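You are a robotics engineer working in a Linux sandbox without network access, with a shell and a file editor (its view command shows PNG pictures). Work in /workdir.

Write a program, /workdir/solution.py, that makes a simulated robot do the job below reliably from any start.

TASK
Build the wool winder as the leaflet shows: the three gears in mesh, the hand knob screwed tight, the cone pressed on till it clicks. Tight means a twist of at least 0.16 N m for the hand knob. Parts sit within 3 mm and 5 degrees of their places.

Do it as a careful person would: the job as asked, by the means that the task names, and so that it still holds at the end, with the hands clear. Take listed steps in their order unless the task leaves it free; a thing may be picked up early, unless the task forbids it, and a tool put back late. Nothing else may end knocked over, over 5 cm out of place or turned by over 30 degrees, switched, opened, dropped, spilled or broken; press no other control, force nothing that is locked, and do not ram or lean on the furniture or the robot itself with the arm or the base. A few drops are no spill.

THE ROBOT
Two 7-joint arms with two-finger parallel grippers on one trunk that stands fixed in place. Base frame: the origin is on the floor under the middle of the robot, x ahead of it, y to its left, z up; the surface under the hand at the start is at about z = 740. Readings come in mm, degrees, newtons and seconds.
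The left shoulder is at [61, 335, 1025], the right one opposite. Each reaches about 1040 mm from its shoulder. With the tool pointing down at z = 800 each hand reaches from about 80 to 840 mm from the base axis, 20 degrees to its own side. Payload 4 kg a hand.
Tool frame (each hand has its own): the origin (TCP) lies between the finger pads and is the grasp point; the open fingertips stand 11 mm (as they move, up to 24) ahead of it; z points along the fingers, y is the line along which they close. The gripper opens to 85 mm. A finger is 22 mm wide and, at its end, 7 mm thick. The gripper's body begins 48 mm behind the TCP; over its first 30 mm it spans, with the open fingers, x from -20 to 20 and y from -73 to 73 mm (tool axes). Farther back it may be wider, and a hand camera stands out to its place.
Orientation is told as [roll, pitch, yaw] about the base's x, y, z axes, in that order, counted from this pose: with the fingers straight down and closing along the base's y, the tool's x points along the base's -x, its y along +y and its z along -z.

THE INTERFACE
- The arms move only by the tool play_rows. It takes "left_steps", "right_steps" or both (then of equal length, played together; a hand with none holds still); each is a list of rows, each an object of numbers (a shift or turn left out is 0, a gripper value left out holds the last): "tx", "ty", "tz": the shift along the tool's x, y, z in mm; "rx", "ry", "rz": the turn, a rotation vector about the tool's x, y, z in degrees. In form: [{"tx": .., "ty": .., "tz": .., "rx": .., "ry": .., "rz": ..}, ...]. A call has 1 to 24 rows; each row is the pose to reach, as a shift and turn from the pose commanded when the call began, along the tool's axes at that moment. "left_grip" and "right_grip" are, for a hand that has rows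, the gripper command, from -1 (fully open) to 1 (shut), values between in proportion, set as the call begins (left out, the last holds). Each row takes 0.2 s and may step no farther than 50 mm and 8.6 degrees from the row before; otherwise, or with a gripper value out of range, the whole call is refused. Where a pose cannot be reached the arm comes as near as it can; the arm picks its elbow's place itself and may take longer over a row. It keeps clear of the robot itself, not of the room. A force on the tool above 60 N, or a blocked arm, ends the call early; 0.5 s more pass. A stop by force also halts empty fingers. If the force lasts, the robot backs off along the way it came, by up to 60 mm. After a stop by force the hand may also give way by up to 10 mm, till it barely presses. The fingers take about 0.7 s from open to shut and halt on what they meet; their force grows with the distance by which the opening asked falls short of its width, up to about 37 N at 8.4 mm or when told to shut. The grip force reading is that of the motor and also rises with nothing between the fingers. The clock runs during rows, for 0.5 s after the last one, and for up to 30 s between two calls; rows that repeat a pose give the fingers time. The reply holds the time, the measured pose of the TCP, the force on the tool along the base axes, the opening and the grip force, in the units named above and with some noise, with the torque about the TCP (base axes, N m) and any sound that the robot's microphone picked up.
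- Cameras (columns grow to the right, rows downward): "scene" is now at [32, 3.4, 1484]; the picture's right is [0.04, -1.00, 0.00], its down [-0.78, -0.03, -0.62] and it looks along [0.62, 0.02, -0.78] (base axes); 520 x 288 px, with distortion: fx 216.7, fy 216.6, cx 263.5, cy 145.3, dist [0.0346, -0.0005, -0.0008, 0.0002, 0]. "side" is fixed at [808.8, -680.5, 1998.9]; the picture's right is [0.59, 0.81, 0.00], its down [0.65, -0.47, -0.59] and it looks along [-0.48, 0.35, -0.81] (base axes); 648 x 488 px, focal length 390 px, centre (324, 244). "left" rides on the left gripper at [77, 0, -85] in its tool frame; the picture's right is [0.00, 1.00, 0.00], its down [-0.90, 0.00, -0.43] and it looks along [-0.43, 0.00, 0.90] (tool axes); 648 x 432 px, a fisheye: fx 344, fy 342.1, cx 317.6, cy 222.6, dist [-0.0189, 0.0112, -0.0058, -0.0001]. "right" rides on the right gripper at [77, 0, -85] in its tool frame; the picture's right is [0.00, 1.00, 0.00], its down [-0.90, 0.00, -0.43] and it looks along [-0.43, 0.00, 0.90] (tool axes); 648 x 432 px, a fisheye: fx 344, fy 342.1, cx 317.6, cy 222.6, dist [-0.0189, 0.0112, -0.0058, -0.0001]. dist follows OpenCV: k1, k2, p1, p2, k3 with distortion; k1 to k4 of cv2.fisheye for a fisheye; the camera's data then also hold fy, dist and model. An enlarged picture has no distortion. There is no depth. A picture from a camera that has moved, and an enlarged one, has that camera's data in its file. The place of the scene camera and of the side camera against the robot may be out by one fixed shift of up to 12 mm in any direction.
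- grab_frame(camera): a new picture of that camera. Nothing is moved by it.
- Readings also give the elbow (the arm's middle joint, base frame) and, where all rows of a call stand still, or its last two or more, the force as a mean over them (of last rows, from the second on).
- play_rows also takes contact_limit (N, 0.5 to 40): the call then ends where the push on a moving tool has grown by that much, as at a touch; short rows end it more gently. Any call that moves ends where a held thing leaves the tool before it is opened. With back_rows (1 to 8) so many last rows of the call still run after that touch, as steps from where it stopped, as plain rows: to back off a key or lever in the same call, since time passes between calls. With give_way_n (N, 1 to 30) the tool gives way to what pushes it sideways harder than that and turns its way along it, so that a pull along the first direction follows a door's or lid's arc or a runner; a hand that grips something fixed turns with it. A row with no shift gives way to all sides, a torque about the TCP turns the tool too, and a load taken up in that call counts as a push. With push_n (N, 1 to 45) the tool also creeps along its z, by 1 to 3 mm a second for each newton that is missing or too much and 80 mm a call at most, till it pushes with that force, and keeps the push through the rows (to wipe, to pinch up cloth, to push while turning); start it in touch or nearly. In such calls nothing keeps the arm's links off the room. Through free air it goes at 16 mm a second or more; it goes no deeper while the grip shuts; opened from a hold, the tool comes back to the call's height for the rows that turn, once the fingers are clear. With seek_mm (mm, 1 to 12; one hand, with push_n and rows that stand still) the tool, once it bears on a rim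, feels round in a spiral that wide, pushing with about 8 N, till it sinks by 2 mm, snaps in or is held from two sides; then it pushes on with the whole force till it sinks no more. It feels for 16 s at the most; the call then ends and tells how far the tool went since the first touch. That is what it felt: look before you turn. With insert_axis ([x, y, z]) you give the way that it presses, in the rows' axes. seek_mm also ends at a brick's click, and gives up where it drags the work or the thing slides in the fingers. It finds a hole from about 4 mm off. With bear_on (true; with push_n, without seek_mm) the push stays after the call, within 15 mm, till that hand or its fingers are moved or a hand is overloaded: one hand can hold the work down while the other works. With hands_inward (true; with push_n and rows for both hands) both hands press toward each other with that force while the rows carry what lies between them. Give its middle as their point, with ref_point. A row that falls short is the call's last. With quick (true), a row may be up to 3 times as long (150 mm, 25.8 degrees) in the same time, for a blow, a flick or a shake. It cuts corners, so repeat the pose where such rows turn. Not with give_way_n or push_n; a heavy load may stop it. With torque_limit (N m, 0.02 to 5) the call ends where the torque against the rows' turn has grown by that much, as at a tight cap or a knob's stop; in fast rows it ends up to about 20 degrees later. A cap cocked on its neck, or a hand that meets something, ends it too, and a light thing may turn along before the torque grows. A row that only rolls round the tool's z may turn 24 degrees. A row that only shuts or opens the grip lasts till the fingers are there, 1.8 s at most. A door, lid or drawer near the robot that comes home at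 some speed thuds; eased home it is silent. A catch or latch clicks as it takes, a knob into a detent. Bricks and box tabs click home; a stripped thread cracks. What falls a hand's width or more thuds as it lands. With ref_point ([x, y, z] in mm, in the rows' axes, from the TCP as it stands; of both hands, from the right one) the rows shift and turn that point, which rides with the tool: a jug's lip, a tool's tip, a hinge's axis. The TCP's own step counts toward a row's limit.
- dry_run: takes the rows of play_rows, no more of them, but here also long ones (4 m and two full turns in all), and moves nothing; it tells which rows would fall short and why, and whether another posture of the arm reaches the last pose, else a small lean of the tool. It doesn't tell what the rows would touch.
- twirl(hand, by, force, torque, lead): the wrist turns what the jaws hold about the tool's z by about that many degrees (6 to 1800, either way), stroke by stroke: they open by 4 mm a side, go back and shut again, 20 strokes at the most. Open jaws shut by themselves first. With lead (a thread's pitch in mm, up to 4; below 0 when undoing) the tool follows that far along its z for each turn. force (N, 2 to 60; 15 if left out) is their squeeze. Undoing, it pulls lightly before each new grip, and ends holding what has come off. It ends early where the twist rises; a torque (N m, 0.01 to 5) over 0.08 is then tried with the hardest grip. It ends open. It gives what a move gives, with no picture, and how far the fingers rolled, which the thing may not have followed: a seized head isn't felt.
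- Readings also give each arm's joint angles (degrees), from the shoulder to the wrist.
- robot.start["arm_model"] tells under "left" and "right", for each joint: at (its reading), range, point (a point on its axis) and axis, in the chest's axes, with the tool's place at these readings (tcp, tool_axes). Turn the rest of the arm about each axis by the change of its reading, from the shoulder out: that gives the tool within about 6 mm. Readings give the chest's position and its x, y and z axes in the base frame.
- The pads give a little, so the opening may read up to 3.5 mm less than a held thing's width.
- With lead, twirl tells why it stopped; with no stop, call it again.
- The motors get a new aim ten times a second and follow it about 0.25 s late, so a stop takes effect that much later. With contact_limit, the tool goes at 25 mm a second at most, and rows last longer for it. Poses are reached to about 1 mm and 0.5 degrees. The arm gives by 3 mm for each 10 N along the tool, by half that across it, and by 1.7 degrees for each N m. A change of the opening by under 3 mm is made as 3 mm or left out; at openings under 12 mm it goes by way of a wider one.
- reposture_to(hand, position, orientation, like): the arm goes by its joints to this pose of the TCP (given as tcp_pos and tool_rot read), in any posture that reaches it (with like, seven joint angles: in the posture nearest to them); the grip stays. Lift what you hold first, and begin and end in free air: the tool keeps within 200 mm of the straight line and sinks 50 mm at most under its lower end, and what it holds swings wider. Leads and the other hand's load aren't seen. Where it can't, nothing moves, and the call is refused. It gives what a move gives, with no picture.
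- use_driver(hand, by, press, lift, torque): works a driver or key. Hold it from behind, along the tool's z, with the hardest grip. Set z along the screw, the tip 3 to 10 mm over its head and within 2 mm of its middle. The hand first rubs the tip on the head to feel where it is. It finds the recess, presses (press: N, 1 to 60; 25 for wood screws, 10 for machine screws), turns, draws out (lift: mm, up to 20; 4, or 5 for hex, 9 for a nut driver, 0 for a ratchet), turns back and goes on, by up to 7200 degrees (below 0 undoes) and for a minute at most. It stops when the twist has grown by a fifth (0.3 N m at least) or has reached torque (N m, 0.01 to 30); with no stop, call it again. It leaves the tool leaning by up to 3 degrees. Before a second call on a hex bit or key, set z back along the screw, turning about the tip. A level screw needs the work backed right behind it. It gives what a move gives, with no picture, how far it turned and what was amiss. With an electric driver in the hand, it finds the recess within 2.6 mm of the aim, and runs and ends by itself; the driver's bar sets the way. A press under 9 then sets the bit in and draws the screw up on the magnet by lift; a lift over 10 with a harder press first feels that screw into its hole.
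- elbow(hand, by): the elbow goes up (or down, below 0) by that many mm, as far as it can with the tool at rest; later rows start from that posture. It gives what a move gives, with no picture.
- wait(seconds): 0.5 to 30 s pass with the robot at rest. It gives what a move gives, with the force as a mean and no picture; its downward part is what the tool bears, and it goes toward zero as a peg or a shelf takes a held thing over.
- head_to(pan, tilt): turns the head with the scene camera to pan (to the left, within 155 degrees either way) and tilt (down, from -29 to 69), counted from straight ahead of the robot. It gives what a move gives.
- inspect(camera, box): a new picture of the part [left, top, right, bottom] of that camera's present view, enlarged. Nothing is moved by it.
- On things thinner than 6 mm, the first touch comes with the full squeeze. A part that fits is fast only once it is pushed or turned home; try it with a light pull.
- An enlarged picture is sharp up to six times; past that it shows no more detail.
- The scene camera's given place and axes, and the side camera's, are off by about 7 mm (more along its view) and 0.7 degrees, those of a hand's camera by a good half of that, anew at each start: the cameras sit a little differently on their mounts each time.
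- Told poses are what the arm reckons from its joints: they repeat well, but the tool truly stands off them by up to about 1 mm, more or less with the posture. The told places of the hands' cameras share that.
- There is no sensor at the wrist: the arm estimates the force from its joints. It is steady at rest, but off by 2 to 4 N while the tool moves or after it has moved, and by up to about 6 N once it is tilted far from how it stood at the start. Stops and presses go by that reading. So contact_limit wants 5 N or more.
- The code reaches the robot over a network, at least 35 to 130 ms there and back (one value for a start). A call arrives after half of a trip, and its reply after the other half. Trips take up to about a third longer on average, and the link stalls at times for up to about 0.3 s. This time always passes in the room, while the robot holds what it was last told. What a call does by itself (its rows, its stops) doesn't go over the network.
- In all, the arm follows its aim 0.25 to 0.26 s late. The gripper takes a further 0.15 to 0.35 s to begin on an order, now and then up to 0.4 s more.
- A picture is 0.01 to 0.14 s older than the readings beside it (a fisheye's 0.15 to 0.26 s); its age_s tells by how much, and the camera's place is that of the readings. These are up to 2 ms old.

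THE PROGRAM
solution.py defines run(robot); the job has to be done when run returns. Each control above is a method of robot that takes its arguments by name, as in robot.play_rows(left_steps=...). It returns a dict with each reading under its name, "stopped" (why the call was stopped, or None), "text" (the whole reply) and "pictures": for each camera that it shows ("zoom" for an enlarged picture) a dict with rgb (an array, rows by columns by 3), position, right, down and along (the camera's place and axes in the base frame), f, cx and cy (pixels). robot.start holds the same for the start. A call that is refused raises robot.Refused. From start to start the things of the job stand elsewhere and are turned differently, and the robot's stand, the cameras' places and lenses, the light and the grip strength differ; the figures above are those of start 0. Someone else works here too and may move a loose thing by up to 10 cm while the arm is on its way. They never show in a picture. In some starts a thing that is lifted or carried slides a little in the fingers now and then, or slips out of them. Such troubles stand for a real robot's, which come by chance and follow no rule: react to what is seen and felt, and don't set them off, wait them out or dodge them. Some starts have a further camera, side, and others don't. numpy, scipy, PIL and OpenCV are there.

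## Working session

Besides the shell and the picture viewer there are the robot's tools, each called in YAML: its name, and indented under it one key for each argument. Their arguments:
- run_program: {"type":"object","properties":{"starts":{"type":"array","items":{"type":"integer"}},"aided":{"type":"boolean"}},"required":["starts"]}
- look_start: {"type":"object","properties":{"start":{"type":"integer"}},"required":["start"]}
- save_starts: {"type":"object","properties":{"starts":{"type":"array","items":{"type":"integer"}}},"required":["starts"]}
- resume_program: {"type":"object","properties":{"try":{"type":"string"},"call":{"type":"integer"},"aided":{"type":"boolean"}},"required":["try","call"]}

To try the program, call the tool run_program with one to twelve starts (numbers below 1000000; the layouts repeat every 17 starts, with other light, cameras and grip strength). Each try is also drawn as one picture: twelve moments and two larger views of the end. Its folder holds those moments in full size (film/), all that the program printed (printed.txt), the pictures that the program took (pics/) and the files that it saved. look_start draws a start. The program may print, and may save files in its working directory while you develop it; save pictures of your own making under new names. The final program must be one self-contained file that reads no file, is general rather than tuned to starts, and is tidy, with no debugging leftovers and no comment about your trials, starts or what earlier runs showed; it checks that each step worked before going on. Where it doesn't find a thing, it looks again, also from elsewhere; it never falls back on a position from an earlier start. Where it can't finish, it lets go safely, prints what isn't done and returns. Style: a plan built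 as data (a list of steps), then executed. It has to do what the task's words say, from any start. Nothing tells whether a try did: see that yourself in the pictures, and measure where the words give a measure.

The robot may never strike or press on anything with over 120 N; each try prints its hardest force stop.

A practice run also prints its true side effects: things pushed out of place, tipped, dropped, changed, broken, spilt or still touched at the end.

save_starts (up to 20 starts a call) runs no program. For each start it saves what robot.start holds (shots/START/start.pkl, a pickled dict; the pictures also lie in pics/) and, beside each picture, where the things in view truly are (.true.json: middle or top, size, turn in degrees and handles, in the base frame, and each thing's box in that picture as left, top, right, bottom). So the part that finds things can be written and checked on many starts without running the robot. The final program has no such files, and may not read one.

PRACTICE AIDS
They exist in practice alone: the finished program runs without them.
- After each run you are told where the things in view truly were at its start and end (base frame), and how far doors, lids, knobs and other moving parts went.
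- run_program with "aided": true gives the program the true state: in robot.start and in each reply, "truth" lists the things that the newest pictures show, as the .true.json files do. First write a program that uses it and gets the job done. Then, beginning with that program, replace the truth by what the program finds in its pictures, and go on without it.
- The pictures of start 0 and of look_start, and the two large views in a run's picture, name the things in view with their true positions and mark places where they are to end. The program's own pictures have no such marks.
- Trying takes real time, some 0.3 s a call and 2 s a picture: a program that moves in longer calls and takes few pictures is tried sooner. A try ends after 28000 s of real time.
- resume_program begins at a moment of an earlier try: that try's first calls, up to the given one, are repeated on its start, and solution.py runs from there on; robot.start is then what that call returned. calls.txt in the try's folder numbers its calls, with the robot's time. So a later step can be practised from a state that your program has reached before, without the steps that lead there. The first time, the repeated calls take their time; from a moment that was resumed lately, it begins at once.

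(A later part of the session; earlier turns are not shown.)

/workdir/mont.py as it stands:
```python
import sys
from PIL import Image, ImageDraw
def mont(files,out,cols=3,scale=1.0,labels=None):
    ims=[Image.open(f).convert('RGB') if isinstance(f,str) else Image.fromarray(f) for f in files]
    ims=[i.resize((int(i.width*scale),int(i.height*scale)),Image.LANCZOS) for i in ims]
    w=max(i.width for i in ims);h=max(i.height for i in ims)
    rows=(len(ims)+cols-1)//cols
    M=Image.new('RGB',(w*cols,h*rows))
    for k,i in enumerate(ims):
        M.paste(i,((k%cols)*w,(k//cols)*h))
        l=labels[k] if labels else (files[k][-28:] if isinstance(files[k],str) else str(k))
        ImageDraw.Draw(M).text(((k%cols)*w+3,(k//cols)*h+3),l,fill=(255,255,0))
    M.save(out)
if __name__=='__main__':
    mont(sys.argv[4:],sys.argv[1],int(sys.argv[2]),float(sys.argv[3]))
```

```bash
cd /workdir && ls && wc -l src/*.py devtail.py dev.py && cat src/00_head.py src/10_shapes.py src/20_parts.py
```

```text
__pycache__
build.sh
dev.py
devtail.py
geo0.pkl
hand0.pkl
lib0.py
local.pkl
mont.py
mount0.pkl
pics
runs
shots
solution.py
src
start0
survey.py
t.py
v
   99 src/00_head.py
  161 src/10_shapes.py
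   60 src/20_parts.py
  176 src/30_fit.py
   86 src/35_search.py
  244 src/45_arm.py
   89 src/60_bench.py
   81 src/70_grasp.py
  176 src/80_build.py
   35 devtail.py
   87 dev.py
 1294 total
"""Builds the wool winder: finds each part by its edges, takes it, and seats it on the base."""
import copy
import math
from dataclasses import dataclass
from functools import cached_property, lru_cache

import cv2
import numpy as np
from scipy.spatial.transform import Rotation

TABLE = 740.0
BOARD = 8.0
UP = np.array([0.0, 0.0, 1.0])
HANDS = ("left", "right")


class Trouble(Exception):
    """A step did not work out."""


# ---------------------------------------------------------------- geometry

def unit(v):
    v = np.asarray(v, float)
    return v / (np.linalg.norm(v, axis=-1, keepdims=True) + 1e-12)


def turn(vector):
    """Rotation matrix of a rotation vector in degrees."""
    return cv2.Rodrigues(np.radians(np.asarray(vector, float)))[0]


def turn_of(matrix):
    """Rotation vector, in degrees, of a rotation matrix."""
    return Rotation.from_matrix(matrix).as_rotvec(degrees=True)


def heading(degrees):
    return np.array([math.cos(math.radians(degrees)), math.sin(math.radians(degrees)), 0.0])


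def bearing(v):
    return math.degrees(math.atan2(v[1], v[0]))


def angle_between(a, b):
    return math.degrees(math.acos(np.clip(unit(a) @ unit(b), -1, 1)))


def swing(a, b):
    """The shortest rotation that takes direction a to direction b."""
    axis = np.cross(a, b)
    if np.linalg.norm(axis) < 1e-9:
        axis = np.cross(a, [1.0, 0.3, 0.0])
    return turn(unit(axis) * angle_between(a, b))


def wrap(value, period=360.0):
    return (value + period / 2) % period - period / 2


class Pose:
    """A place p and axes R (as columns)."""

    def __init__(self, p=(0, 0, 0), R=None):
        self.p = np.array(p, float)
        self.R = np.eye(3) if R is None else np.array(R, float)

    def __call__(self, points):
        return np.asarray(points, float) @ self.R.T + self.p

    def __mul__(self, other):
        return Pose(self(other.p), self.R @ other.R)

    def inverse(self):
        return Pose(-self.R.T @ self.p, self.R.T)

    def local(self, points):
        return (np.asarray(points, float) - self.p) @ self.R

    def shifted(self, by):
        return Pose(self.p + by, self.R)

    def turned(self, matrix, about=None):
        about = self.p if about is None else about
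        return Pose(about + matrix @ (self.p - about), matrix @ self.R)

    @property
    def axis(self):
        return self.R[:, 2]

    @property
    def tilt(self):
        return angle_between(self.axis, UP)

    @property
    def yaw(self):
        return bearing((swing(self.axis, UP) @ self.R)[:, 0])


# ---------------------------------------------------------------- shapes

def along_lines(starts, ends, spacing):
    """Points and directions along straight lines."""
    points, directions = [], []
    for a, b in zip(np.asarray(starts, float), np.asarray(ends, float)):
        n = max(1, round(np.linalg.norm(b - a) / spacing))
        points.append(a + np.outer((np.arange(n) + 0.5) / n, b - a))
        directions.append(np.tile(unit(b - a), (n, 1)))
    return np.vstack(points), np.vstack(directions)


class Lathe:
    """A turned body. Its profile (r, z) runs from the bottom, outwards, up and inwards again."""

    GRID = 8.0

    def __init__(self, profile, at=(0.0, 0.0)):
        self.profile = np.array(profile, float)
        self.at = np.array([*at, 0.0])
        self.low = self.profile[:, 1].min()
        self.surface_line = along_lines(self.profile[:-1], self.profile[1:], 0.5)[0]
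        cells = (self.profile - (0, self.low)) * self.GRID
        section = np.zeros((int(cells[:, 1].max()) + 3, int(cells[:, 0].max()) + 3), np.uint8)
        cv2.fillPoly(section, [np.round(cells).astype(np.int32)], 1)
        self.section = cv2.erode(section, np.ones((3, 3), np.uint8)).astype(bool)
        self.section[0] = False

    def contains(self, points):
        q = points - self.at
        row = np.clip((q[..., 2] - self.low) * self.GRID + 0.5, 0, self.section.shape[0] - 1)
        column = np.minimum(np.hypot(q[..., 0], q[..., 1]) * self.GRID + 0.5, self.section.shape[1] - 1)
        return self.section[row.astype(int), column.astype(int)]

    def edges(self, eye, spacing, coarse):
        """Rims, and the outline as it is seen from the eye."""
        eye = eye - self.at
        found, last = [], np.array([-9.0, -9.0])
        for corner in self.profile:
            r, z = corner
            if r <= 0 or (coarse and np.linalg.norm(corner - last) < 2.2):
                continue
            last = corner
            a = np.linspace(0, 2 * np.pi, max(10, round(2 * np.pi * r / spacing)), endpoint=False)
            found.append((np.c_[r * np.cos(a), r * np.sin(a), np.full(len(a), z)],
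                          np.c_[-np.sin(a), np.cos(a), np.zeros(len(a))]))
        for (r0, z0), (r1, z1) in zip(self.profile, self.profile[1:]):
            if z1 - z0 < 1.9:
                continue
            cosine = (r0 + (r1 - r0) / (z1 - z0) * (eye[2] - z0)) / (math.hypot(eye[0], eye[1]) + 1e-9)
            if abs(cosine) < 0.97:
                for side in (-1, 1):
                    out = heading(bearing(eye) + side * math.degrees(math.acos(cosine)))
                    found.append(along_lines([out * r0 + UP * z0], [out * r1 + UP * z1], spacing * 0.7))
        return np.vstack([p for p, _ in found]) + self.at, np.vstack([d for _, d in found])

    def surface(self, spacing):
        rims = along_lines(self.profile[:-1], self.profile[1:], spacing)[0]
        rings = []
        for r, z in np.vstack([rims, self.profile]):
            a = np.linspace(0, 2 * np.pi, max(1, round(2 * np.pi * r / spacing)), endpoint=False)
            rings.append(np.c_[r * np.cos(a), r * np.sin(a), np.full(len(a), z)])
        return np.vstack(rings) + self.at


class Teeth:
    """A toothed disc. The flank lists (radius, half width) from root to tip; a tooth lies on x."""

    def __init__(self, count, flank, low, high):
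        self.count, self.flank, self.low, self.high = count, np.array(flank, float), low, high
        self.root, self.radius = self.flank[0, 0], self.flank[-1, 0]
        tooth = np.vstack([self.flank * (1, -1), self.flank[::-1]])
        tooth = np.c_[np.sqrt(tooth[:, 0] ** 2 - tooth[:, 1] ** 2), tooth[:, 1], np.zeros(len(tooth))]
        self.outline = np.vstack([tooth @ turn(UP * 360 * k / count).T for k in range(count)])
        self.samples = {}

    def contains(self, points):
        r = np.hypot(points[..., 0], points[..., 1])
        inside = (points[..., 2] > self.low + 0.1) & (points[..., 2] < self.high - 0.1) & (r < self.radius - 0.1)
        q, r = points[inside], r[inside]
        off = np.abs(wrap(np.arctan2(q[:, 1], q[:, 0]), 2 * np.pi / self.count)) * r
        inside[inside] = (r < self.root - 0.1) | (off < np.interp(r, *self.flank.T) - 0.1)
        return inside

    def edges(self, eye, spacing, coarse):
        if spacing not in self.samples:
            self.samples[spacing] = along_lines(self.outline, np.roll(self.outline, -1, 0), spacing)
        points, directions = self.samples[spacing]
        if coarse:
            flanks = np.abs(np.sum(unit(points) * directions, 1)) > 0.7
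            points, directions = points[flanks][::3], directions[flanks][::3]
        tips = self.outline[np.hypot(*self.outline[:, :2].T) > self.radius - 0.01][::2 if coarse else 1]
        sideways = np.abs(unit(eye)[2]) < 0.85
        posts = along_lines(tips + UP * self.low, tips + UP * self.high, spacing * 3)
        return (np.vstack([points + UP * self.high, points + UP * self.low] + [posts[0]] * int(sideways)),
                np.vstack([directions, directions] + [posts[1]] * int(sideways)))

    def surface(self, spacing):
        return Lathe([(0, self.low), (self.radius, self.low), (self.radius, self.high), (0, self.high)]).surface(spacing)


class Box:
    """A box between two corners; its edges are those of its outline on the table."""

    def __init__(self, least, most):
        self.least, self.most = np.minimum(least, most).astype(float), np.maximum(least, most).astype(float)

    def contains(self, points):
        return ((points > self.least + 0.2) & (points < self.most - 0.2)).all(-1)

    def edges(self, eye, spacing, coarse):
        corners = np.where([(1, 1, 0), (0, 1, 0), (0, 0, 0), (1, 0, 0)], self.most, self.least)
        points, directions = along_lines(corners, np.roll(corners, 1, 0), spacing * 3)
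        facing = np.sum(np.cross(UP, directions) * (eye - points), 1) > 0
        return points + np.outer(~facing, UP * (self.most - self.least)), directions

    def surface(self, spacing):
        ticks = [np.linspace(a, b, math.ceil((b - a) / spacing) + 1) for a, b in zip(self.least, self.most)]
        points = np.stack(np.meshgrid(*ticks), -1).reshape(-1, 3)
        return points[~self.contains(points)]


class Shape:
    """Solids that make up one thing; z runs up along its axis from its foot."""

    def __init__(self, *solids, spacing=3.0):
        self.solids = solids
        self.teeth = next((s.count for s in solids if isinstance(s, Teeth)), 0)
        self.cloud = np.vstack([s.surface(spacing) for s in solids])
        self.height = self.cloud[:, 2].max()
        self.radius = np.hypot(*self.cloud[:, :2].T).max()
        self.middle = UP * (self.height + self.cloud[:, 2].min()) / 2
        self.size = np.linalg.norm(self.cloud - self.middle, axis=1).max()

    def contains(self, points):
        return np.logical_or.reduce([s.contains(points) for s in self.solids])

    def width(self, low, high):
        """The greatest diameter of its turned middle between two heights."""
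        radii, heights = next(s for s in self.solids if isinstance(s, Lathe)).surface_line.T
        return 2 * radii[(heights >= low) & (heights <= high)].max()

    def hides(self, points, eye):
        """Which points, given in the shape's axes, it hides from the eye."""
        way = unit(eye - points)
        nearest = np.sum((self.middle - points) * way, 1)
        chord = self.size ** 2 - np.sum((points + nearest[:, None] * way - self.middle) ** 2, 1)
        hidden = (chord > 0) & (nearest + np.sqrt(np.abs(chord)) > 0)
        steps = np.maximum(nearest - np.sqrt(np.abs(chord)), 0)[hidden, None]
        steps = steps + np.r_[0.6, 1.5, np.arange(3.0, min(2 * self.size, 120), 3.0)]
        hidden[hidden] = self.contains(points[hidden, None] + steps[..., None] * way[hidden, None]).any(1)
        return hidden

    def edges(self, eye, spacing, coarse=False):
        """Points and directions of the edges that the eye sees, all in the shape's axes."""
        found = [s.edges(eye, spacing, coarse) for s in self.solids]
        points, directions = np.vstack([p for p, _ in found]), np.vstack([d for _, d in found])
        seen = ~self.hides(points, eye) & (np.abs(np.sum(unit(eye - points) * directions, 1)) < 0.93)
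        return points[seen], directions[seen]


PLATE, SEAT = 14.0, 16.0
CRANK_X, IDLER_X, SPINDLE_X, SOCKET_X = -67.5, 7.5, 43.5, 110.5
WASHER = [(0, PLATE), (11, PLATE), (11, SEAT - 1), (10, SEAT), (5, SEAT)]
SHORT_POST = WASHER + [(5, 36.8), (3.8, 38), (0, 38)]
SHAPES = {
    "base": Shape(
        Box((-129.5, -49.5, 0), (129.5, 49.5, PLATE - 0.6)),
        Lathe(WASHER + [(5, 62.5), (4.2, 63.3), (3.7, 63.3), (4, 76.9), (2.9, 78), (0, 78)], (CRANK_X, 0)),
        Lathe(SHORT_POST, (IDLER_X, 0)),
        Lathe(SHORT_POST, (SPINDLE_X, 0)),
        Lathe([(0, PLATE), (12, PLATE), (12, 29), (11.1, 30), (6.1, 30), (5.4, 29.3), (5.4, 16), (0, 16)], (SOCKET_X, 0))),
    "crank gear": Shape(
        Teeth(36, [(50.35, 2.65), (54.1, 1.9), (56.65, 0.75)], 0, 12),
        Lathe([(5.3, 12), (12, 12), (12, 41.1), (11, 42), (6, 42), (5.3, 41.4)]),
        Lathe([(0, 12), (4.9, 12), (4.9, 16), (8, 19.5), (8, 37.7), (5, 42), (0, 42)], (-41, 0))),
    "idler gear": Shape(
        Teeth(14, [(17.35, 2.3), (21.1, 1.9), (23.65, 0.75)], 0, 12),
        Lathe([(5.3, 12), (10, 12), (10, 24.1), (9, 25), (6, 25), (5.3, 24.4)])),
    "spindle gear": Shape(
        Teeth(10, [(11.35, 2.2), (15.1, 1.9), (17.65, 0.75)], 0, 12),
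        Lathe([(5.3, 12), (10.5, 12), (10.5, 25), (10.5, 27.7), (9.2, 29), (7, 29), (7, 59.7), (5.7, 61), (0, 61)])),
    "thrust ring": Shape(Lathe([(5.3, 0.6), (6, 0), (12.4, 0), (13, 0.6), (13, 4.4), (12.4, 5), (6, 5), (5.3, 4.4)])),
    "hand knob": Shape(Lathe([(4.4, 0), (8.8, 0), (8.8, 5.8), (13.8, 6), (13.9, 15.2), (13, 16), (4.4, 16)])),
    "platter": Shape(Lathe([(7.3, 0), (40, 0), (41, 0.9), (41, 5.1), (40, 6), (16, 6), (16, 19.1), (15, 20), (8, 20), (7.3, 19.4)])),
    "winding cone": Shape(Lathe([(7.3, 0.9), (8.6, 0), (17, 0), (18.2, 1), (13.5, 81), (15, 87), (12, 90), (0, 90)])),
    "yarn guide": Shape(Lathe([(0, 0), (4, 0), (5, 1), (5, 15), (7.5, 15), (7.5, 60), (10.8, 60), (10.8, 65), (6.5, 69), (6.5, 72),
                               (10.8, 76), (10.8, 81), (9, 83), (0, 83)])),
    "gear board": Shape(Box((-95, -110, 0), (95, 110, BOARD))),
    "parts board": Shape(
        Box((-95, -110, 0), (95, 110, BOARD)),
        Lathe([(0, BOARD), (8.5, BOARD), (8.5, 15), (4, 15), (4, 22), (2.8, 23), (0, 23)], (55, 0)),
        Lathe([(0, BOARD), (12.6, BOARD), (12.6, 24), (11.8, 25), (5.5, 25)], (60, 70))),
    "leaflet": Shape(Box((-210, -97, 0), (210, 97, 265))),
}


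@dataclass(frozen=True)
class Part:
    """Where a part belongs on the base, and how the fingers take it. Heights count from its foot."""
    post: float
    seat: float
    entry: float
    tips: tuple
    sides: tuple = ()
    leans: tuple = ()


PARTS = {
    "crank gear": Part(post=CRANK_X, seat=SEAT, entry=78, tips=(19, 26)),
    "idler gear": Part(post=IDLER_X, seat=SEAT, entry=38, tips=(14, 17), leans=((18, 8),)),
    "spindle gear": Part(post=SPINDLE_X, seat=SEAT, entry=38, tips=(36, 46), sides=(44, 50), leans=((95, 36),)),
    "thrust ring": Part(post=CRANK_X, seat=SEAT + 42, entry=78, tips=(0.3, 1.6)),
    "hand knob": Part(post=CRANK_X, seat=SEAT + 47, entry=78, tips=(6, 9.5)),
    "platter": Part(post=SPINDLE_X, seat=SEAT + 29, entry=SEAT + 61, tips=(8, 12), leans=((11, 8),)),
    "winding cone": Part(post=SPINDLE_X, seat=SEAT + 49, entry=SEAT + 61, tips=(57,), sides=(45, 58, 32), leans=((93, 48),)),
    "yarn guide": Part(post=SOCKET_X, seat=15, entry=30, tips=(59,), sides=(70.5, 44), leans=((90, 60),)),
}
OUTLINES = {"crank gear": Shape(*SHAPES["crank gear"].solids[:2])}
WORK_AREA = ((280.0, -650.0), (950.0, 650.0))
```

```bash
cd /workdir && cat src/30_fit.py src/35_search.py
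```

```text
# ---------------------------------------------------------------- pictures

class View:
    """A picture and its camera. The mount is the camera's true pose in its told axes."""

    def __init__(self, picture, mount=None, frame=None):
        self.picture = picture
        self.rgb = picture["rgb"]
        self.height, self.width = self.rgb.shape[:2]
        self.focal = np.array([picture["f"], picture.get("fy", picture["f"])], float)
        self.centre = np.array([picture["cx"], picture["cy"]], float)
        self.dist = picture.get("dist")
        axes = np.array([picture["right"], picture["down"], picture["along"]], float).T
        self.told = Pose(picture["position"], Rotation.from_matrix(axes).as_matrix())
        if frame:
            self.told = frame.inverse() * self.told
        self.camera = self.told * mount if mount else self.told
        self.tone = cv2.GaussianBlur(np.log(self.rgb.astype(np.float32) + 14), (0, 0), 0.9)
        self.blockers = []

    def bend(self, r):
        """Distance from the picture's centre, in focal lengths, of a ray whose slope is r."""
        if self.dist is None:
            return r
        k = self.dist
        if self.picture.get("model") == "fisheye":
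            a = np.arctan(r)
            return a * (1 + k[0] * a ** 2 + k[1] * a ** 4 + k[2] * a ** 6 + k[3] * a ** 8)
        r = np.minimum(r, 3.0)
        return r * (1 + k[0] * r ** 2 + k[1] * r ** 4)

    def project(self, points):
        q = self.camera.local(points)
        slope = q[..., :2] / np.maximum(q[..., 2:], 1.0)
        r = np.linalg.norm(slope, axis=-1, keepdims=True) + 1e-9
        return self.centre + self.focal * slope * self.bend(r) / r

    def rays(self, pixels):
        bent = (np.asarray(pixels, float) - self.centre) / self.focal
        r = np.linalg.norm(bent, axis=-1, keepdims=True) + 1e-9
        slopes = np.tan(np.linspace(0, 1.24, 600))
        slope = bent / r * (r if self.dist is None else np.interp(r, self.bend(slopes), slopes))
        return unit(np.concatenate([slope, np.ones_like(r)], -1)) @ self.camera.R.T

    def on_level(self, pixels, z):
        rays = self.rays(pixels)
        return self.camera.p + rays * ((z - self.camera.p[2]) / np.minimum(rays[..., 2:], -0.05))

    def scale(self, point):
        """Pixels to the millimetre at a point."""
        way = unit(point - self.camera.p)
        across = unit(np.cross(way, self.camera.R[:, 1]))
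        steps = self.project(point + np.array([across, np.cross(way, across)])) - self.project(point)
        return math.sqrt(abs(np.linalg.det(steps))) + 1e-6

    def shows(self, points, margin=3):
        u, v = self.project(points).T
        seen = (u > margin) & (v > margin) & (u < self.width - margin) & (v < self.height - margin)
        for shape, pose in self.blockers:
            seen &= ~shape.hides(pose.local(points), pose.local(self.camera.p))
        return seen

    def steps_across(self, pixels, normals, reach):
        """Offsets and strengths of the steps in colour along each normal."""
        offsets = np.arange(-reach - 2, reach + 3, dtype=np.float32)
        line = pixels[:, None] + offsets[:, None] * normals[:, None]
        tangents = (normals[:, ::-1] * (1, -1))[:, None]
        tone = sum(cv2.remap(self.tone, (line + s * tangents).astype(np.float32), None, cv2.INTER_LINEAR,
                             borderMode=cv2.BORDER_REPLICATE) for s in (-1.5, 0, 1.5)) / 3
        slope = np.linalg.norm(tone[:, 2:] - tone[:, :-2], axis=2)
        before, here, after = slope[:, :-2], slope[:, 1:-1], slope[:, 2:]
        floor = 0.02 + 2.5 * np.percentile(slope, 30)
        strength = (here > before) * (here >= after) * here ** 3 / (here ** 3 + floor ** 3)
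        shift = (after - before) / (2 * (2 * here - before - after) + 1e-6)
        return offsets[2:-2] + np.clip(shift, -0.5, 0.5), strength


class Trace:
    """The edges of a shape in one view, with the steps in colour that lie near them."""

    def __init__(self, view, shape, pose, reach):
        self.view, self.scale = view, view.scale(pose(shape.middle))
        spacing = 1.5 if shape.radius < 30 and self.scale > 1.6 else 2.5
        points, directions = shape.edges(pose.local(view.camera.p), spacing)
        seen = view.shows(pose(points))
        self.points, directions = points[seen], directions[seen]
        self.usable = len(self.points) >= 12
        if self.usable:
            self.pixels = view.project(pose(self.points))
            tangents = unit(view.project(pose(self.points + 0.05 * directions)) - self.pixels)
            self.normals = tangents[:, ::-1] * (1, -1)
            self.offsets, self.strengths = view.steps_across(self.pixels, self.normals, math.ceil(reach * self.scale) + 2)

    def across(self, world):
        return np.sum((self.view.project(world) - self.pixels) * self.normals, 1)

    def pull(self, pose, blur):
        """For each edge point: where it is, its gradient, how far off the step is, and its weight."""
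        world = pose(self.points)
        now = self.across(world)
        gradient = np.stack([self.across(world + 0.05 * e) - now for e in np.eye(3)], 1) / 0.05
        sigma = max(blur * self.scale, 0.7)
        gaps = self.offsets - now[:, None]
        odds = self.strengths * np.exp(-0.5 * (gaps / sigma) ** 2)
        total = odds.sum(1)
        weight = total / (total + 0.15) / sigma ** 2 * 120 / max(len(world), 120)
        return world, gradient, (odds * gaps).sum(1) / (total + 1e-9), weight

    def match(self, pose):
        """The share of the edges that the picture bears out, less what chance would give."""
        if not self.usable:
            return 0.0
        gaps = self.offsets - self.across(pose(self.points))[:, None]
        near = max(0.22 * self.scale, 0.8)
        hit, *beside = ((self.strengths * np.exp(-0.5 * ((gaps - s) / near) ** 4)).max(1).mean()
                        for s in (0, -3 * near, 3 * near))
        return float(hit - 0.5 * np.mean(beside))


FREE = (20.0, 20.0, 20.0, 20.0, 20.0, 20.0)


def fit(shape, pose, views, slack=FREE, blurs=(1.5, 0.7, 0.3, 0.15), mount=None):
    """Moves a pose till the shape's edges lie on those in the views; gives it and its match.

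    The slack tells how far (mm, degrees) it may be off along and about the axes. Each view may
    be off a little by itself, most along its line of sight. A given mount, that of the views'
    camera, is fitted as well, in place.
    """
    spread = np.r_[slack, [4.0] * 3, [0.5] * 3] if mount else np.r_[slack, [1e-4] * 6]
    firmness = np.diag(np.r_[spread ** -2.0, np.zeros(3 * len(views))])
    for k, view in enumerate(views):
        sight = pose(shape.middle) - view.camera.p
        depth = 0.04 * sight / min(shape.size, 60)
        firmness[12 + 3 * k:15 + 3 * k, 12 + 3 * k:15 + 3 * k] = np.linalg.inv(0.04 * np.eye(3) + np.outer(depth, depth))
    moved = np.zeros(len(firmness))
    drifts = moved[12:].reshape(-1, 3)
    if mount:
        moved[6:12] = np.r_[mount.p, turn_of(mount.R)]
    traces = []
    for blur in blurs:
        traces = [Trace(view, shape, pose.shifted(drift), max(3 * blur, 1.0)) for view, drift in zip(views, drifts)]
        for _ in range(5):
            normal, side = firmness.copy(), -firmness @ moved
            middle = pose(shape.middle)
            for k, trace in enumerate(traces):
                if not trace.usable:
                    continue
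                world, gradient, gap, weight = trace.pull(pose.shifted(drifts[k]), blur)
                camera = trace.view.camera
                rows = np.zeros((len(gap), len(moved)))
                rows[:, 0:3] = rows[:, 12 + 3 * k:15 + 3 * k] = gradient
                rows[:, 3:6] = np.radians(np.cross(world - middle, gradient))
                rows[:, 6:9] = -gradient @ camera.R
                rows[:, 9:12] = -np.radians(np.cross(world - camera.p, gradient) @ camera.R)
                normal += rows.T @ (rows * weight[:, None])
                side += rows.T @ (gap * weight)
            step = np.linalg.solve(normal, side)
            moved += step
            pose = pose.turned(turn(step[3:6]), middle).shifted(step[:3])
            if mount:
                mount.p, mount.R = moved[6:9].copy(), turn(moved[9:12])
                for view in views:
                    view.camera = view.told * mount
    matches = [trace.match(pose.shifted(drift)) for trace, drift in zip(traces, drifts)]
    return pose, float(np.average(matches, weights=[len(trace.points) + 1e-6 for trace in traces]))


def fit_teeth(shape, pose, views, slack=FREE, blurs=(0.7, 0.3, 0.15)):
    """As fit, for a gear whose turn about its axis may be off by any part of a tooth."""
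    if not shape.teeth:
        return fit(shape, pose, views, slack, blurs)
    starts = [pose * Pose(R=turn(UP * 90 * k / shape.teeth)) for k in (0, 1, -1, 2)]
    return max((fit(shape, start, views, slack, blurs) for start in starts), key=lambda found: found[1])


# ---------------------------------------------------------------- searching a picture

def stances(name):
    """The ways in which a thing may rest on the table, as axes."""
    shape = SHAPES[name]
    if name not in PARTS:
        return [turn(UP * yaw) for yaw in np.arange(0, 180 if name == "gear board" else 360, 4.0)]
    spins = [turn(UP * 120 * k / shape.teeth) for k in range(3)] if shape.teeth else [np.eye(3)]
    leans = [(0, 1), (180, 1), *PARTS[name].leans]
    return [turn(UP * 360 * k / count) @ turn((0, lean, 0)) @ spin
            for lean, count in leans for k in range(count) for spin in spins[:3 if lean < 45 else 1]]


def resting(shape, axes, point, floor):
    """The pose with these axes whose middle is over a point and whose lowest point is on a floor."""
    pose = Pose(point - axes @ shape.middle, axes)
    return pose.shifted(UP * (floor - pose(shape.cloud[::5])[:, 2].min()))


class Search:
    """Matches the outlines of things against one view."""

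    BINS = 8

    def __init__(self, view):
        self.view = view
        middle = view.on_level([view.width / 2, view.height / 2], TABLE)
        self.shrink = min(1.0, 1.3 / view.scale(middle))
        tone = cv2.resize(np.log(view.rgb.astype(np.float32) + 14), None, fx=self.shrink, fy=self.shrink,
                          interpolation=cv2.INTER_AREA)
        self.tone = cv2.GaussianBlur(tone, (0, 0), 0.7)
        gx, gy = (cv2.Sobel(self.tone, cv2.CV_32F, *d) / 4 for d in ((1, 0), (0, 1)))
        xx, yy, xy = (gx * gx).sum(2), (gy * gy).sum(2), (gx * gy).sum(2)
        floor = (0.04 + 3 * np.percentile(np.sqrt(xx + yy), 30)) ** 2
        self.edges = []
        for a in np.arange(self.BINS) * np.pi / self.BINS:
            across = (xx - yy) * np.float32(math.cos(2 * a)) + xy * np.float32(2 * math.sin(2 * a))
            edge = np.maximum(across / (xx + yy + 1e-9), 0) ** 2 * (xx + yy) / (xx + yy + floor)
            self.edges.append(cv2.GaussianBlur(edge, (0, 0), 0.8) - 0.6 * cv2.GaussianBlur(edge, (0, 0), 4))
        rows, columns = np.indices(self.tone.shape[:2])
        self.ground = view.on_level(self.to_view(np.stack([columns, rows], -1)), TABLE + 15)
        self.on_table = ((self.ground[..., :2] > WORK_AREA[0]) & (self.ground[..., :2] < WORK_AREA[1])).all(-1)

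    def to_view(self, cells):
        return (np.asarray(cells) + 0.5) / self.shrink - 0.5

    def to_cells(self, pixels):
        return (pixels + 0.5) * self.shrink - 0.5

    def place(self, shape, axes, cell):
        """The pose of a thing that rests with these axes and has its middle at a cell."""
        height = resting(shape, axes, np.zeros(3), TABLE + BOARD / 2)(shape.middle)[2]
        return Pose(self.view.on_level(self.to_view(cell), height) - axes @ shape.middle, axes)

    def slide(self, shape, pose, reach, keep=90):
        """The best score of a pose's outline when slid over the picture, and the slide, in cells."""
        points, directions = shape.edges(pose.local(self.view.camera.p), 2.5 if shape.size < 40 else 4.0, coarse=True)
        chosen = np.unique(np.linspace(0, len(points) - 1, keep).astype(int))
        pixels = self.view.project(pose(points[chosen]))
        tangents = self.view.project(pose(points[chosen] + 0.05 * directions[chosen])) - pixels
        bins = np.round(np.arctan2(tangents[:, 0], -tangents[:, 1]) / np.pi * self.BINS).astype(int) % self.BINS
        total = np.zeros((2 * reach + 1, 2 * reach + 1), np.float32)
        height, width = self.tone.shape[:2]
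        for (u, v), k in zip(np.round(self.to_cells(pixels)).astype(int) - reach, bins):
            top, left = max(v, 0), max(u, 0)
            bottom, right = min(v + 2 * reach + 1, height), min(u + 2 * reach + 1, width)
            if top < bottom and left < right:
                total[top - v:bottom - v, left - u:right - u] += self.edges[k][top:bottom, left:right]
        row, column = np.unravel_index(total.argmax(), total.shape)
        return total[row, column] / len(chosen), np.array([column, row]) - reach

    def around(self, name, cell, reach, keep=3):
        """The likeliest poses of a thing whose middle lies within some millimetres of a cell."""
        shape = OUTLINES.get(name, SHAPES[name])
        cells = math.ceil(reach * self.shrink * self.view.scale(self.view.on_level(self.to_view(cell), TABLE)))
        found = []
        for axes in stances(name):
            score, slide = self.slide(shape, self.place(shape, axes, cell), cells)
            found.append((score, axes, cell + slide))
        again = []
        for _, axes, middle in sorted(found, key=lambda f: -f[0])[:2 * keep]:
            score, slide = self.slide(shape, self.place(shape, axes, middle), 3, keep=200)
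            again.append((score, self.place(shape, axes, middle + slide)))
        return sorted(again, key=lambda f: -f[0])[:keep]
```

```bash
cd /workdir && cat src/45_arm.py src/60_bench.py
```

```text
# ---------------------------------------------------------------- the hands

DOWNWARD = np.diag([-1.0, 1.0, -1.0])
OPEN = 85.0


def attitude(yaw, pitch=0.0, roll=0.0):
    """The tool's axes: pitch turns it about its closing line, which roll lifts from the level."""
    return turn(UP * yaw) @ turn((roll, 0, 0)) @ turn((0, pitch, 0)) @ DOWNWARD


def angles_of(axes):
    yaw, roll, pitch = Rotation.from_matrix(axes @ DOWNWARD).as_euler("ZXY", degrees=True)
    return np.array([yaw, pitch, roll])


def fingertip(gap):
    """How far the fingertips stand ahead of the TCP at an opening."""
    return math.sqrt(57.15 ** 2 - (gap / 2 - 3.7) ** 2) - 31.2


@lru_cache(maxsize=None)
def fingers(gap):
    inner, tip = gap / 2, fingertip(gap)
    halves = [((-11, inner, tip - 38), (11, inner + 7, tip)),
              ((-8, inner + 7, tip - 45), (8, inner + 14.5, tip - 6)),
              ((-15, inner + 1, tip - 62), (15, inner + 34, tip - 41))]
    return Shape(*(Box(np.multiply(a, (1, side, 1)), np.multiply(b, (1, side, 1)))
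                   for a, b in halves for side in (1, -1)), spacing=4.0)


HAND_BODY = Shape(
    Box((-20, -74, -100), (20, 74, -48)),
    Box((-56, -20, -121), (-35, 20, -82)),
    Box((35, -8, -127), (70, 8, -100)),
    Box((63, -16, -116), (100, 16, -82)),
    Box((35, -48, -170), (81, 48, -137)),
    Lathe([(0, -360), (50, -360), (50, -260), (39, -240), (39, -100), (0, -100)]),
    spacing=14.0)


class Hand:
    """One arm with its gripper and camera."""

    SWIVEL = 20.0

    def __init__(self, link, side):
        self.link, self.side = link, side
        self.outward = 1.0 if side == "left" else -1.0
        model = link.robot.start["arm_model"][side]
        joints = np.array(model["point"], float)
        self.shoulder = joints[1] + link.reading["chest position"]
        self.upper, self.fore, self.wrist = (np.linalg.norm(a - b) for a, b in (
            (joints[3], joints[1]), (joints[5], joints[3]), (model["tcp"], joints[5])))
        self.wide = link.robot.start["pictures"][side]
        self.lens = self.pose.inverse() * View(self.wide).told
        self.mount = Pose()
        self.aim = self.pose
        self.holds, self.grasp = None, None

    @property
    def pose(self):
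        reading = self.link.reading
        axes = Rotation.from_euler("xyz", reading[self.side + "_tool_rot"], degrees=True).as_matrix()
        return Pose(reading[self.side + "_tcp_pos"], axes @ DOWNWARD)

    @property
    def gap(self):
        return self.link.reading[self.side + "_finger_gap"]

    def posture(self, tool):
        """Wrist, elbow, stretch of the arm, and the wrist's roll, bend and twist, at a pose of the tool."""
        wrist = tool.p - self.wrist * tool.axis
        stretch = np.linalg.norm(wrist - self.shoulder)
        line = (wrist - self.shoulder) / stretch
        along = min((self.upper ** 2 - self.fore ** 2 + stretch ** 2) / (2 * stretch), self.upper - 1)
        out = turn(line * -self.outward * self.SWIVEL) @ unit(UP - line * line[2])
        elbow = self.shoulder + line * along + out * math.sqrt(max(self.upper ** 2 - along ** 2, 1))
        forearm = unit(wrist - elbow)
        hinge = np.cross(forearm, tool.axis)
        roll = angle_between(hinge, np.cross(out, line))
        return wrist, elbow, stretch, roll, angle_between(forearm, tool.axis), wrap(270 - bearing(hinge @ tool.R))

    def strain(self, tool, spare=1.0):
        """How near the arm is to its limits at a pose: under 1 it gets there with room to spare."""
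        wrist, _, stretch, roll, bend, twist = self.posture(tool)
        sector = abs(bearing(wrist - self.shoulder))
        margins = ((self.upper + self.fore - 6 - stretch) / 14, (stretch - 260) / 40, (116 - bend) / 7, (bend - 8) / 14,
                   (170 - roll) / 20, (172 - abs(twist)) / 22, (120 - sector) / 20)
        return spare / max(min(margins), 1e-6)

    def play(self, poses, grip=None, **options):
        """Runs through the poses, a row each; tells why it stopped, if it did."""
        stopped = None
        if grip is not None:
            options[self.side + "_grip"] = float(np.clip(1 - 2 * grip / OPEN, -1, 1))
        for first in range(0, len(poses), 20):
            rows = [self.aim.inverse() * pose for pose in poses[first:first + 20]]
            options[self.side + "_steps"] = [
                dict(zip(("tx", "ty", "tz", "rx", "ry", "rz"), map(float, np.r_[row.p, turn_of(row.R)]))) for row in rows]
            stopped = self.link.call("play_rows", **options)["stopped"]
            self.aim = self.aim * rows[-1]
            if stopped or "push_n" in options or "give_way_n" in options or self.off(self.aim) > 8:
                self.aim = self.pose
                break
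        return stopped

    def off(self, goal):
        """How far the tool is from a pose, a degree counting as two millimetres."""
        error = goal.inverse() * self.pose
        return max(np.linalg.norm(error.p), 2 * np.linalg.norm(turn_of(error.R)))

    def line(self, goal, pace=40.0, rest=2, **options):
        """Goes straight to a pose, by at most `pace` mm a row, and rests there for some rows."""
        return self.play(straight(self.aim, goal, pace) + [goal] * rest, **options)

    def set_gap(self, gap):
        self.play([self.aim] * 2, grip=gap)

    def settle(self):
        """Keeps the reckoned aim near the place where the tool came to rest."""
        share = 0.25 if self.off(self.aim) < 1.6 else 1.0
        error = self.aim.inverse() * self.pose
        self.aim = self.aim * Pose(error.p * share, turn(turn_of(error.R) * share))

    def camera_at(self, tool):
        """The wide camera as it would stand at a pose of the tool."""
        view = copy.copy(self.blank)
        view.camera = tool * self.lens * self.mount
        return view

    @cached_property
    def blank(self):
        return View(self.wide)

    def look(self, point=None, half=None, frame=None):
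        """A picture, enlarged to show `half` mm round a point if one is given; None if that is out of view."""
        if point is None:
            picture = self.link.robot.grab_frame(camera=self.side)["pictures"][self.side]
        else:
            wide = self.camera_at(self.pose)
            if not wide.shows(point[None], margin=12)[0]:
                return None
            reach = float(np.clip(half * wide.scale(point), 45, wide.height / 2 - 1))
            u, v = np.clip(wide.project(point), reach, (wide.width - reach, wide.height - reach))
            box = [round(u - reach), round(v - reach), round(u + reach), round(v + reach)]
            picture = self.link.robot.inspect(camera=self.side, box=box)["pictures"]["zoom"]
        view = View(picture, self.mount, frame)
        view.blockers = self.blockers(frame.inverse() * self.pose if frame else self.pose)
        return view

    def blockers(self, tool):
        held = [(SHAPES[self.holds], tool * self.grasp)] if self.holds else []
        return [(fingers(round(self.gap)), tool)] + held


def straight(start, goal, pace):
    """The poses of the rows from one pose to another."""
    change = turn_of(goal.R @ start.R.T)
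    count = max(1, math.ceil(np.linalg.norm(goal.p - start.p) / pace), math.ceil(np.linalg.norm(change) / 7.5))
    return [Pose(start.p + (goal.p - start.p) * k / count, turn(change * k / count) @ start.R) for k in range(1, count + 1)]


class Link:
    """The robot with its latest readings."""

    def __init__(self, robot):
        self.robot, self.reading = robot, dict(robot.start)

    def call(self, control, **arguments):
        try:
            self.reading = getattr(self.robot, control)(**arguments)
        except self.robot.Refused as refusal:
            raise Trouble(f"{control} was refused: {refusal}") from refusal
        return self.reading


# ---------------------------------------------------------------- the room above the table

class Relief:
    """The height of what stands on the table, cell by cell."""

    CELL, ORIGIN, CELLS = 2.0, np.array([0.0, -800.0]), (640, 800)

    def __init__(self, clouds):
        self.heights = np.full(self.CELLS, TABLE, np.float32)
        for cloud in clouds:
            np.maximum.at(self.heights, self.cells(cloud), cloud[:, 2].astype(np.float32))
        self.widened = {}

    def cells(self, points):
        cells = np.round((points[..., :2] - self.ORIGIN) / self.CELL).astype(int)
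        return np.clip(cells[..., 0], 0, self.CELLS[0] - 1), np.clip(cells[..., 1], 0, self.CELLS[1] - 1)

    def under(self, points, margin):
        """The greatest height within a margin round each point."""
        if margin not in self.widened:
            size = 2 * round(margin / self.CELL) + 1
            self.widened[margin] = cv2.dilate(self.heights, cv2.getStructuringElement(cv2.MORPH_ELLIPSE, (size, size)))
        return self.widened[margin][self.cells(points)]

    def room(self, points, margin):
        return float((points[:, 2] - self.under(points, margin)).min())

    def room_for_arm(self, hand, tool):
        wrist, elbow = hand.posture(tool)[:2]
        forearm = self.room(np.linspace(wrist, elbow, 10), 56) - 56
        return min(self.room(tool(HAND_BODY.cloud), 10) - 4, forearm)

    def room_for_hand(self, hand, tool, gap):
        return min(self.room(tool(fingers(round(gap)).cloud), 2), self.room_for_arm(hand, tool))

    def room_on_the_way(self, hand, tool):
        carried = [cloud for cloud in (pose(shape.cloud[::3]) for shape, pose in hand.blockers(tool))]
        return min(self.room(np.vstack(carried), 14), self.room_for_arm(hand, tool) - 10) - 18


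def route(hand, relief, goal):
    """The rows' poses from the hand's aim to a goal, over all that stands between, or None."""
    start = hand.aim
    first, last = angles_of(start.R), angles_of(goal.R)
    ways = sorted((wrap(last[0] - first[0]) + extra for extra in (0, 360, -360)), key=abs)
    inward = [hand.shoulder + (pose.p - hand.shoulder) * (0.8, 0.8, 1) for pose in (start, goal)]
    for places in ((), (start.p, goal.p), inward):
        for way in ways:
            yaws = (first[0], first[0] + way)
            keys = [np.r_[start.p, first], *(np.r_[p, yaw, 0, 0] for p, yaw in zip(places, yaws)), np.r_[goal.p, yaws[1], last[1:]]]
            track = [keys[0]]
            for a, b in zip(keys, keys[1:]):
                count = max(1, math.ceil(np.linalg.norm((b - a)[:3]) / 25), math.ceil(np.linalg.norm((b - a)[3:]) / 7))
                track.extend(np.linspace(a, b, count + 1)[1:])
            poses = [Pose(key[:3], attitude(*key[3:])) for key in track]
            needed = np.array([pose.p[2] - min(relief.room_on_the_way(hand, pose), 0) for pose in poses])
            arch = np.minimum(np.maximum.accumulate(needed), np.maximum.accumulate(needed[::-1])[::-1])
            arch = np.maximum.reduce([arch, np.r_[arch[0], arch[:-1]], np.r_[arch[1:], arch[-1]]])
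            poses = [pose.shifted(UP * (z - pose.p[2])) for pose, z in zip(poses, arch)]
            twists = np.array([hand.posture(pose)[5] for pose in poses])
            allowed = max(1.0, 1.2 * hand.strain(start, 0.3))
            if max(hand.strain(pose, 0.3) for pose in poses) < allowed and np.abs(np.diff(twists)).max() < 90:
                stops = [start] + poses + [goal]
                return [row for a, b in zip(stops, stops[1:]) for row in straight(a, b, 35)]
    return None


# ---------------------------------------------------------------- what stands where

class Bench:
    """Knows where the things are, and moves the hands among them."""

    def __init__(self, robot):
        self.link = Link(robot)
        self.hands = [Hand(self.link, side) for side in HANDS]
        self.places = {}
        self.built = []

    def relief(self, without=None, more=()):
        things = [(name, pose) for name, pose in self.places.items() if name != without] + list(more)
        return Relief(pose(SHAPES[name].cloud) for name, pose in things)

    def assembly(self):
        """The base with the round bodies of the parts that are on it."""
        bodies = [(PARTS[name], next(s for s in SHAPES[name].solids if isinstance(s, Lathe))) for name in self.built]
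        return Shape(*SHAPES["base"].solids, *(Lathe(body.profile + (0, part.seat), (part.post, 0)) for part, body in bodies),
                     spacing=12.0)

    def seat_of(self, name, yaw=0.0):
        return self.places["base"] * Pose((PARTS[name].post, 0, PARTS[name].seat), turn(UP * yaw))

    def put_base(self, pose):
        change = pose * self.places["base"].inverse() if "base" in self.places else None
        for name in self.built:
            self.places[name] = change * self.places[name]
        self.places["base"] = pose

    def travel(self, hand, goal, grip=None):
        """Takes a hand to a pose, over everything; the other hand stands aside first."""
        for other in self.hands:
            if other is not hand:
                self.stand_aside(other)
        self.carry(hand, goal, grip)

    def stand_aside(self, hand):
        if hand.pose.p[1] * hand.outward < 400 or hand.pose.p[2] < 980:
            self.carry(hand, Pose((400, 470 * hand.outward, 1000), attitude(100 * hand.outward)))

    def carry(self, hand, goal, grip=None):
        rows = route(hand, self.relief(), goal)
        if rows is None:
            raise Trouble(f"the {hand.side} hand has no way to {goal.p.round()}")
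        stopped = hand.play(rows + [goal] * 3, grip)
        hand.settle()
        if stopped or hand.off(goal) > 6:
            raise Trouble(f"the {hand.side} hand did not get to {goal.p.round()}: {stopped}")

    def vantages(self, hand, point, distance):
        """Poses of the tool from which its camera looks at a point, the handiest first."""
        relief, found = self.relief(), []
        for yaw in range(0, 360, 20):
            for pitch in (0, 15, -15, -30):
                axes = attitude(yaw, pitch)
                tool = Pose(point - axes @ hand.lens((0, 0, distance)), axes)
                strain = hand.strain(tool)
                if strain < 1 and relief.room_on_the_way(hand, tool) > 0:
                    found.append((strain + abs(pitch) / 20 + effort(hand, tool), tool))
        return [tool for _, tool in sorted(found, key=lambda f: f[0])]

    def calibrate(self, hand):
        """Learns how the camera really sits, from the base as it shows while the wrist turns."""
        shape, base = SHAPES["base"], self.places["base"]
        relief, place = self.relief(), base((10, 0, 185))
        for _ in range(30):
            middle = bearing(place - hand.shoulder)
            tools = [Pose(place, attitude(middle + 180 + hand.outward * side)) for side in (-130, -45, 45, 130)]
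            tools.sort(key=lambda tool: effort(hand, tool))
            if all(hand.strain(tool, 0.8) < 1 and relief.room_on_the_way(hand, tool) > 0 for tool in tools):
                break
            place = place + 15 * unit((hand.shoulder - place) * (1, 1, 0))
        views = []
        for tool in sorted(tools, key=lambda tool: abs(hand.posture(tool)[5] - hand.posture(tools[0])[5])):
            self.travel(hand, tool, OPEN)
            views.append(hand.look(base((15, 0, 20)), 125))
        views = [view for view in views if view]
        pose, match = fit(shape, base, views, (10, 10, 0.01, 0.001, 0.001, 3), (5, 3.5, 2.5, 1.5, 0.7, 0.3, 0.15), hand.mount)
        log("calibrate", hand.side, pose.p, pose.yaw, match, hand.mount.p, turn_of(hand.mount.R))
        self.put_base(pose)


def effort(hand, tool):
    """A cost for getting from the present pose to another."""
    twist = hand.posture(tool)[5] - hand.posture(hand.aim)[5]
    return abs(twist) / 400 + np.linalg.norm(tool.p - hand.aim.p) / 1500
```

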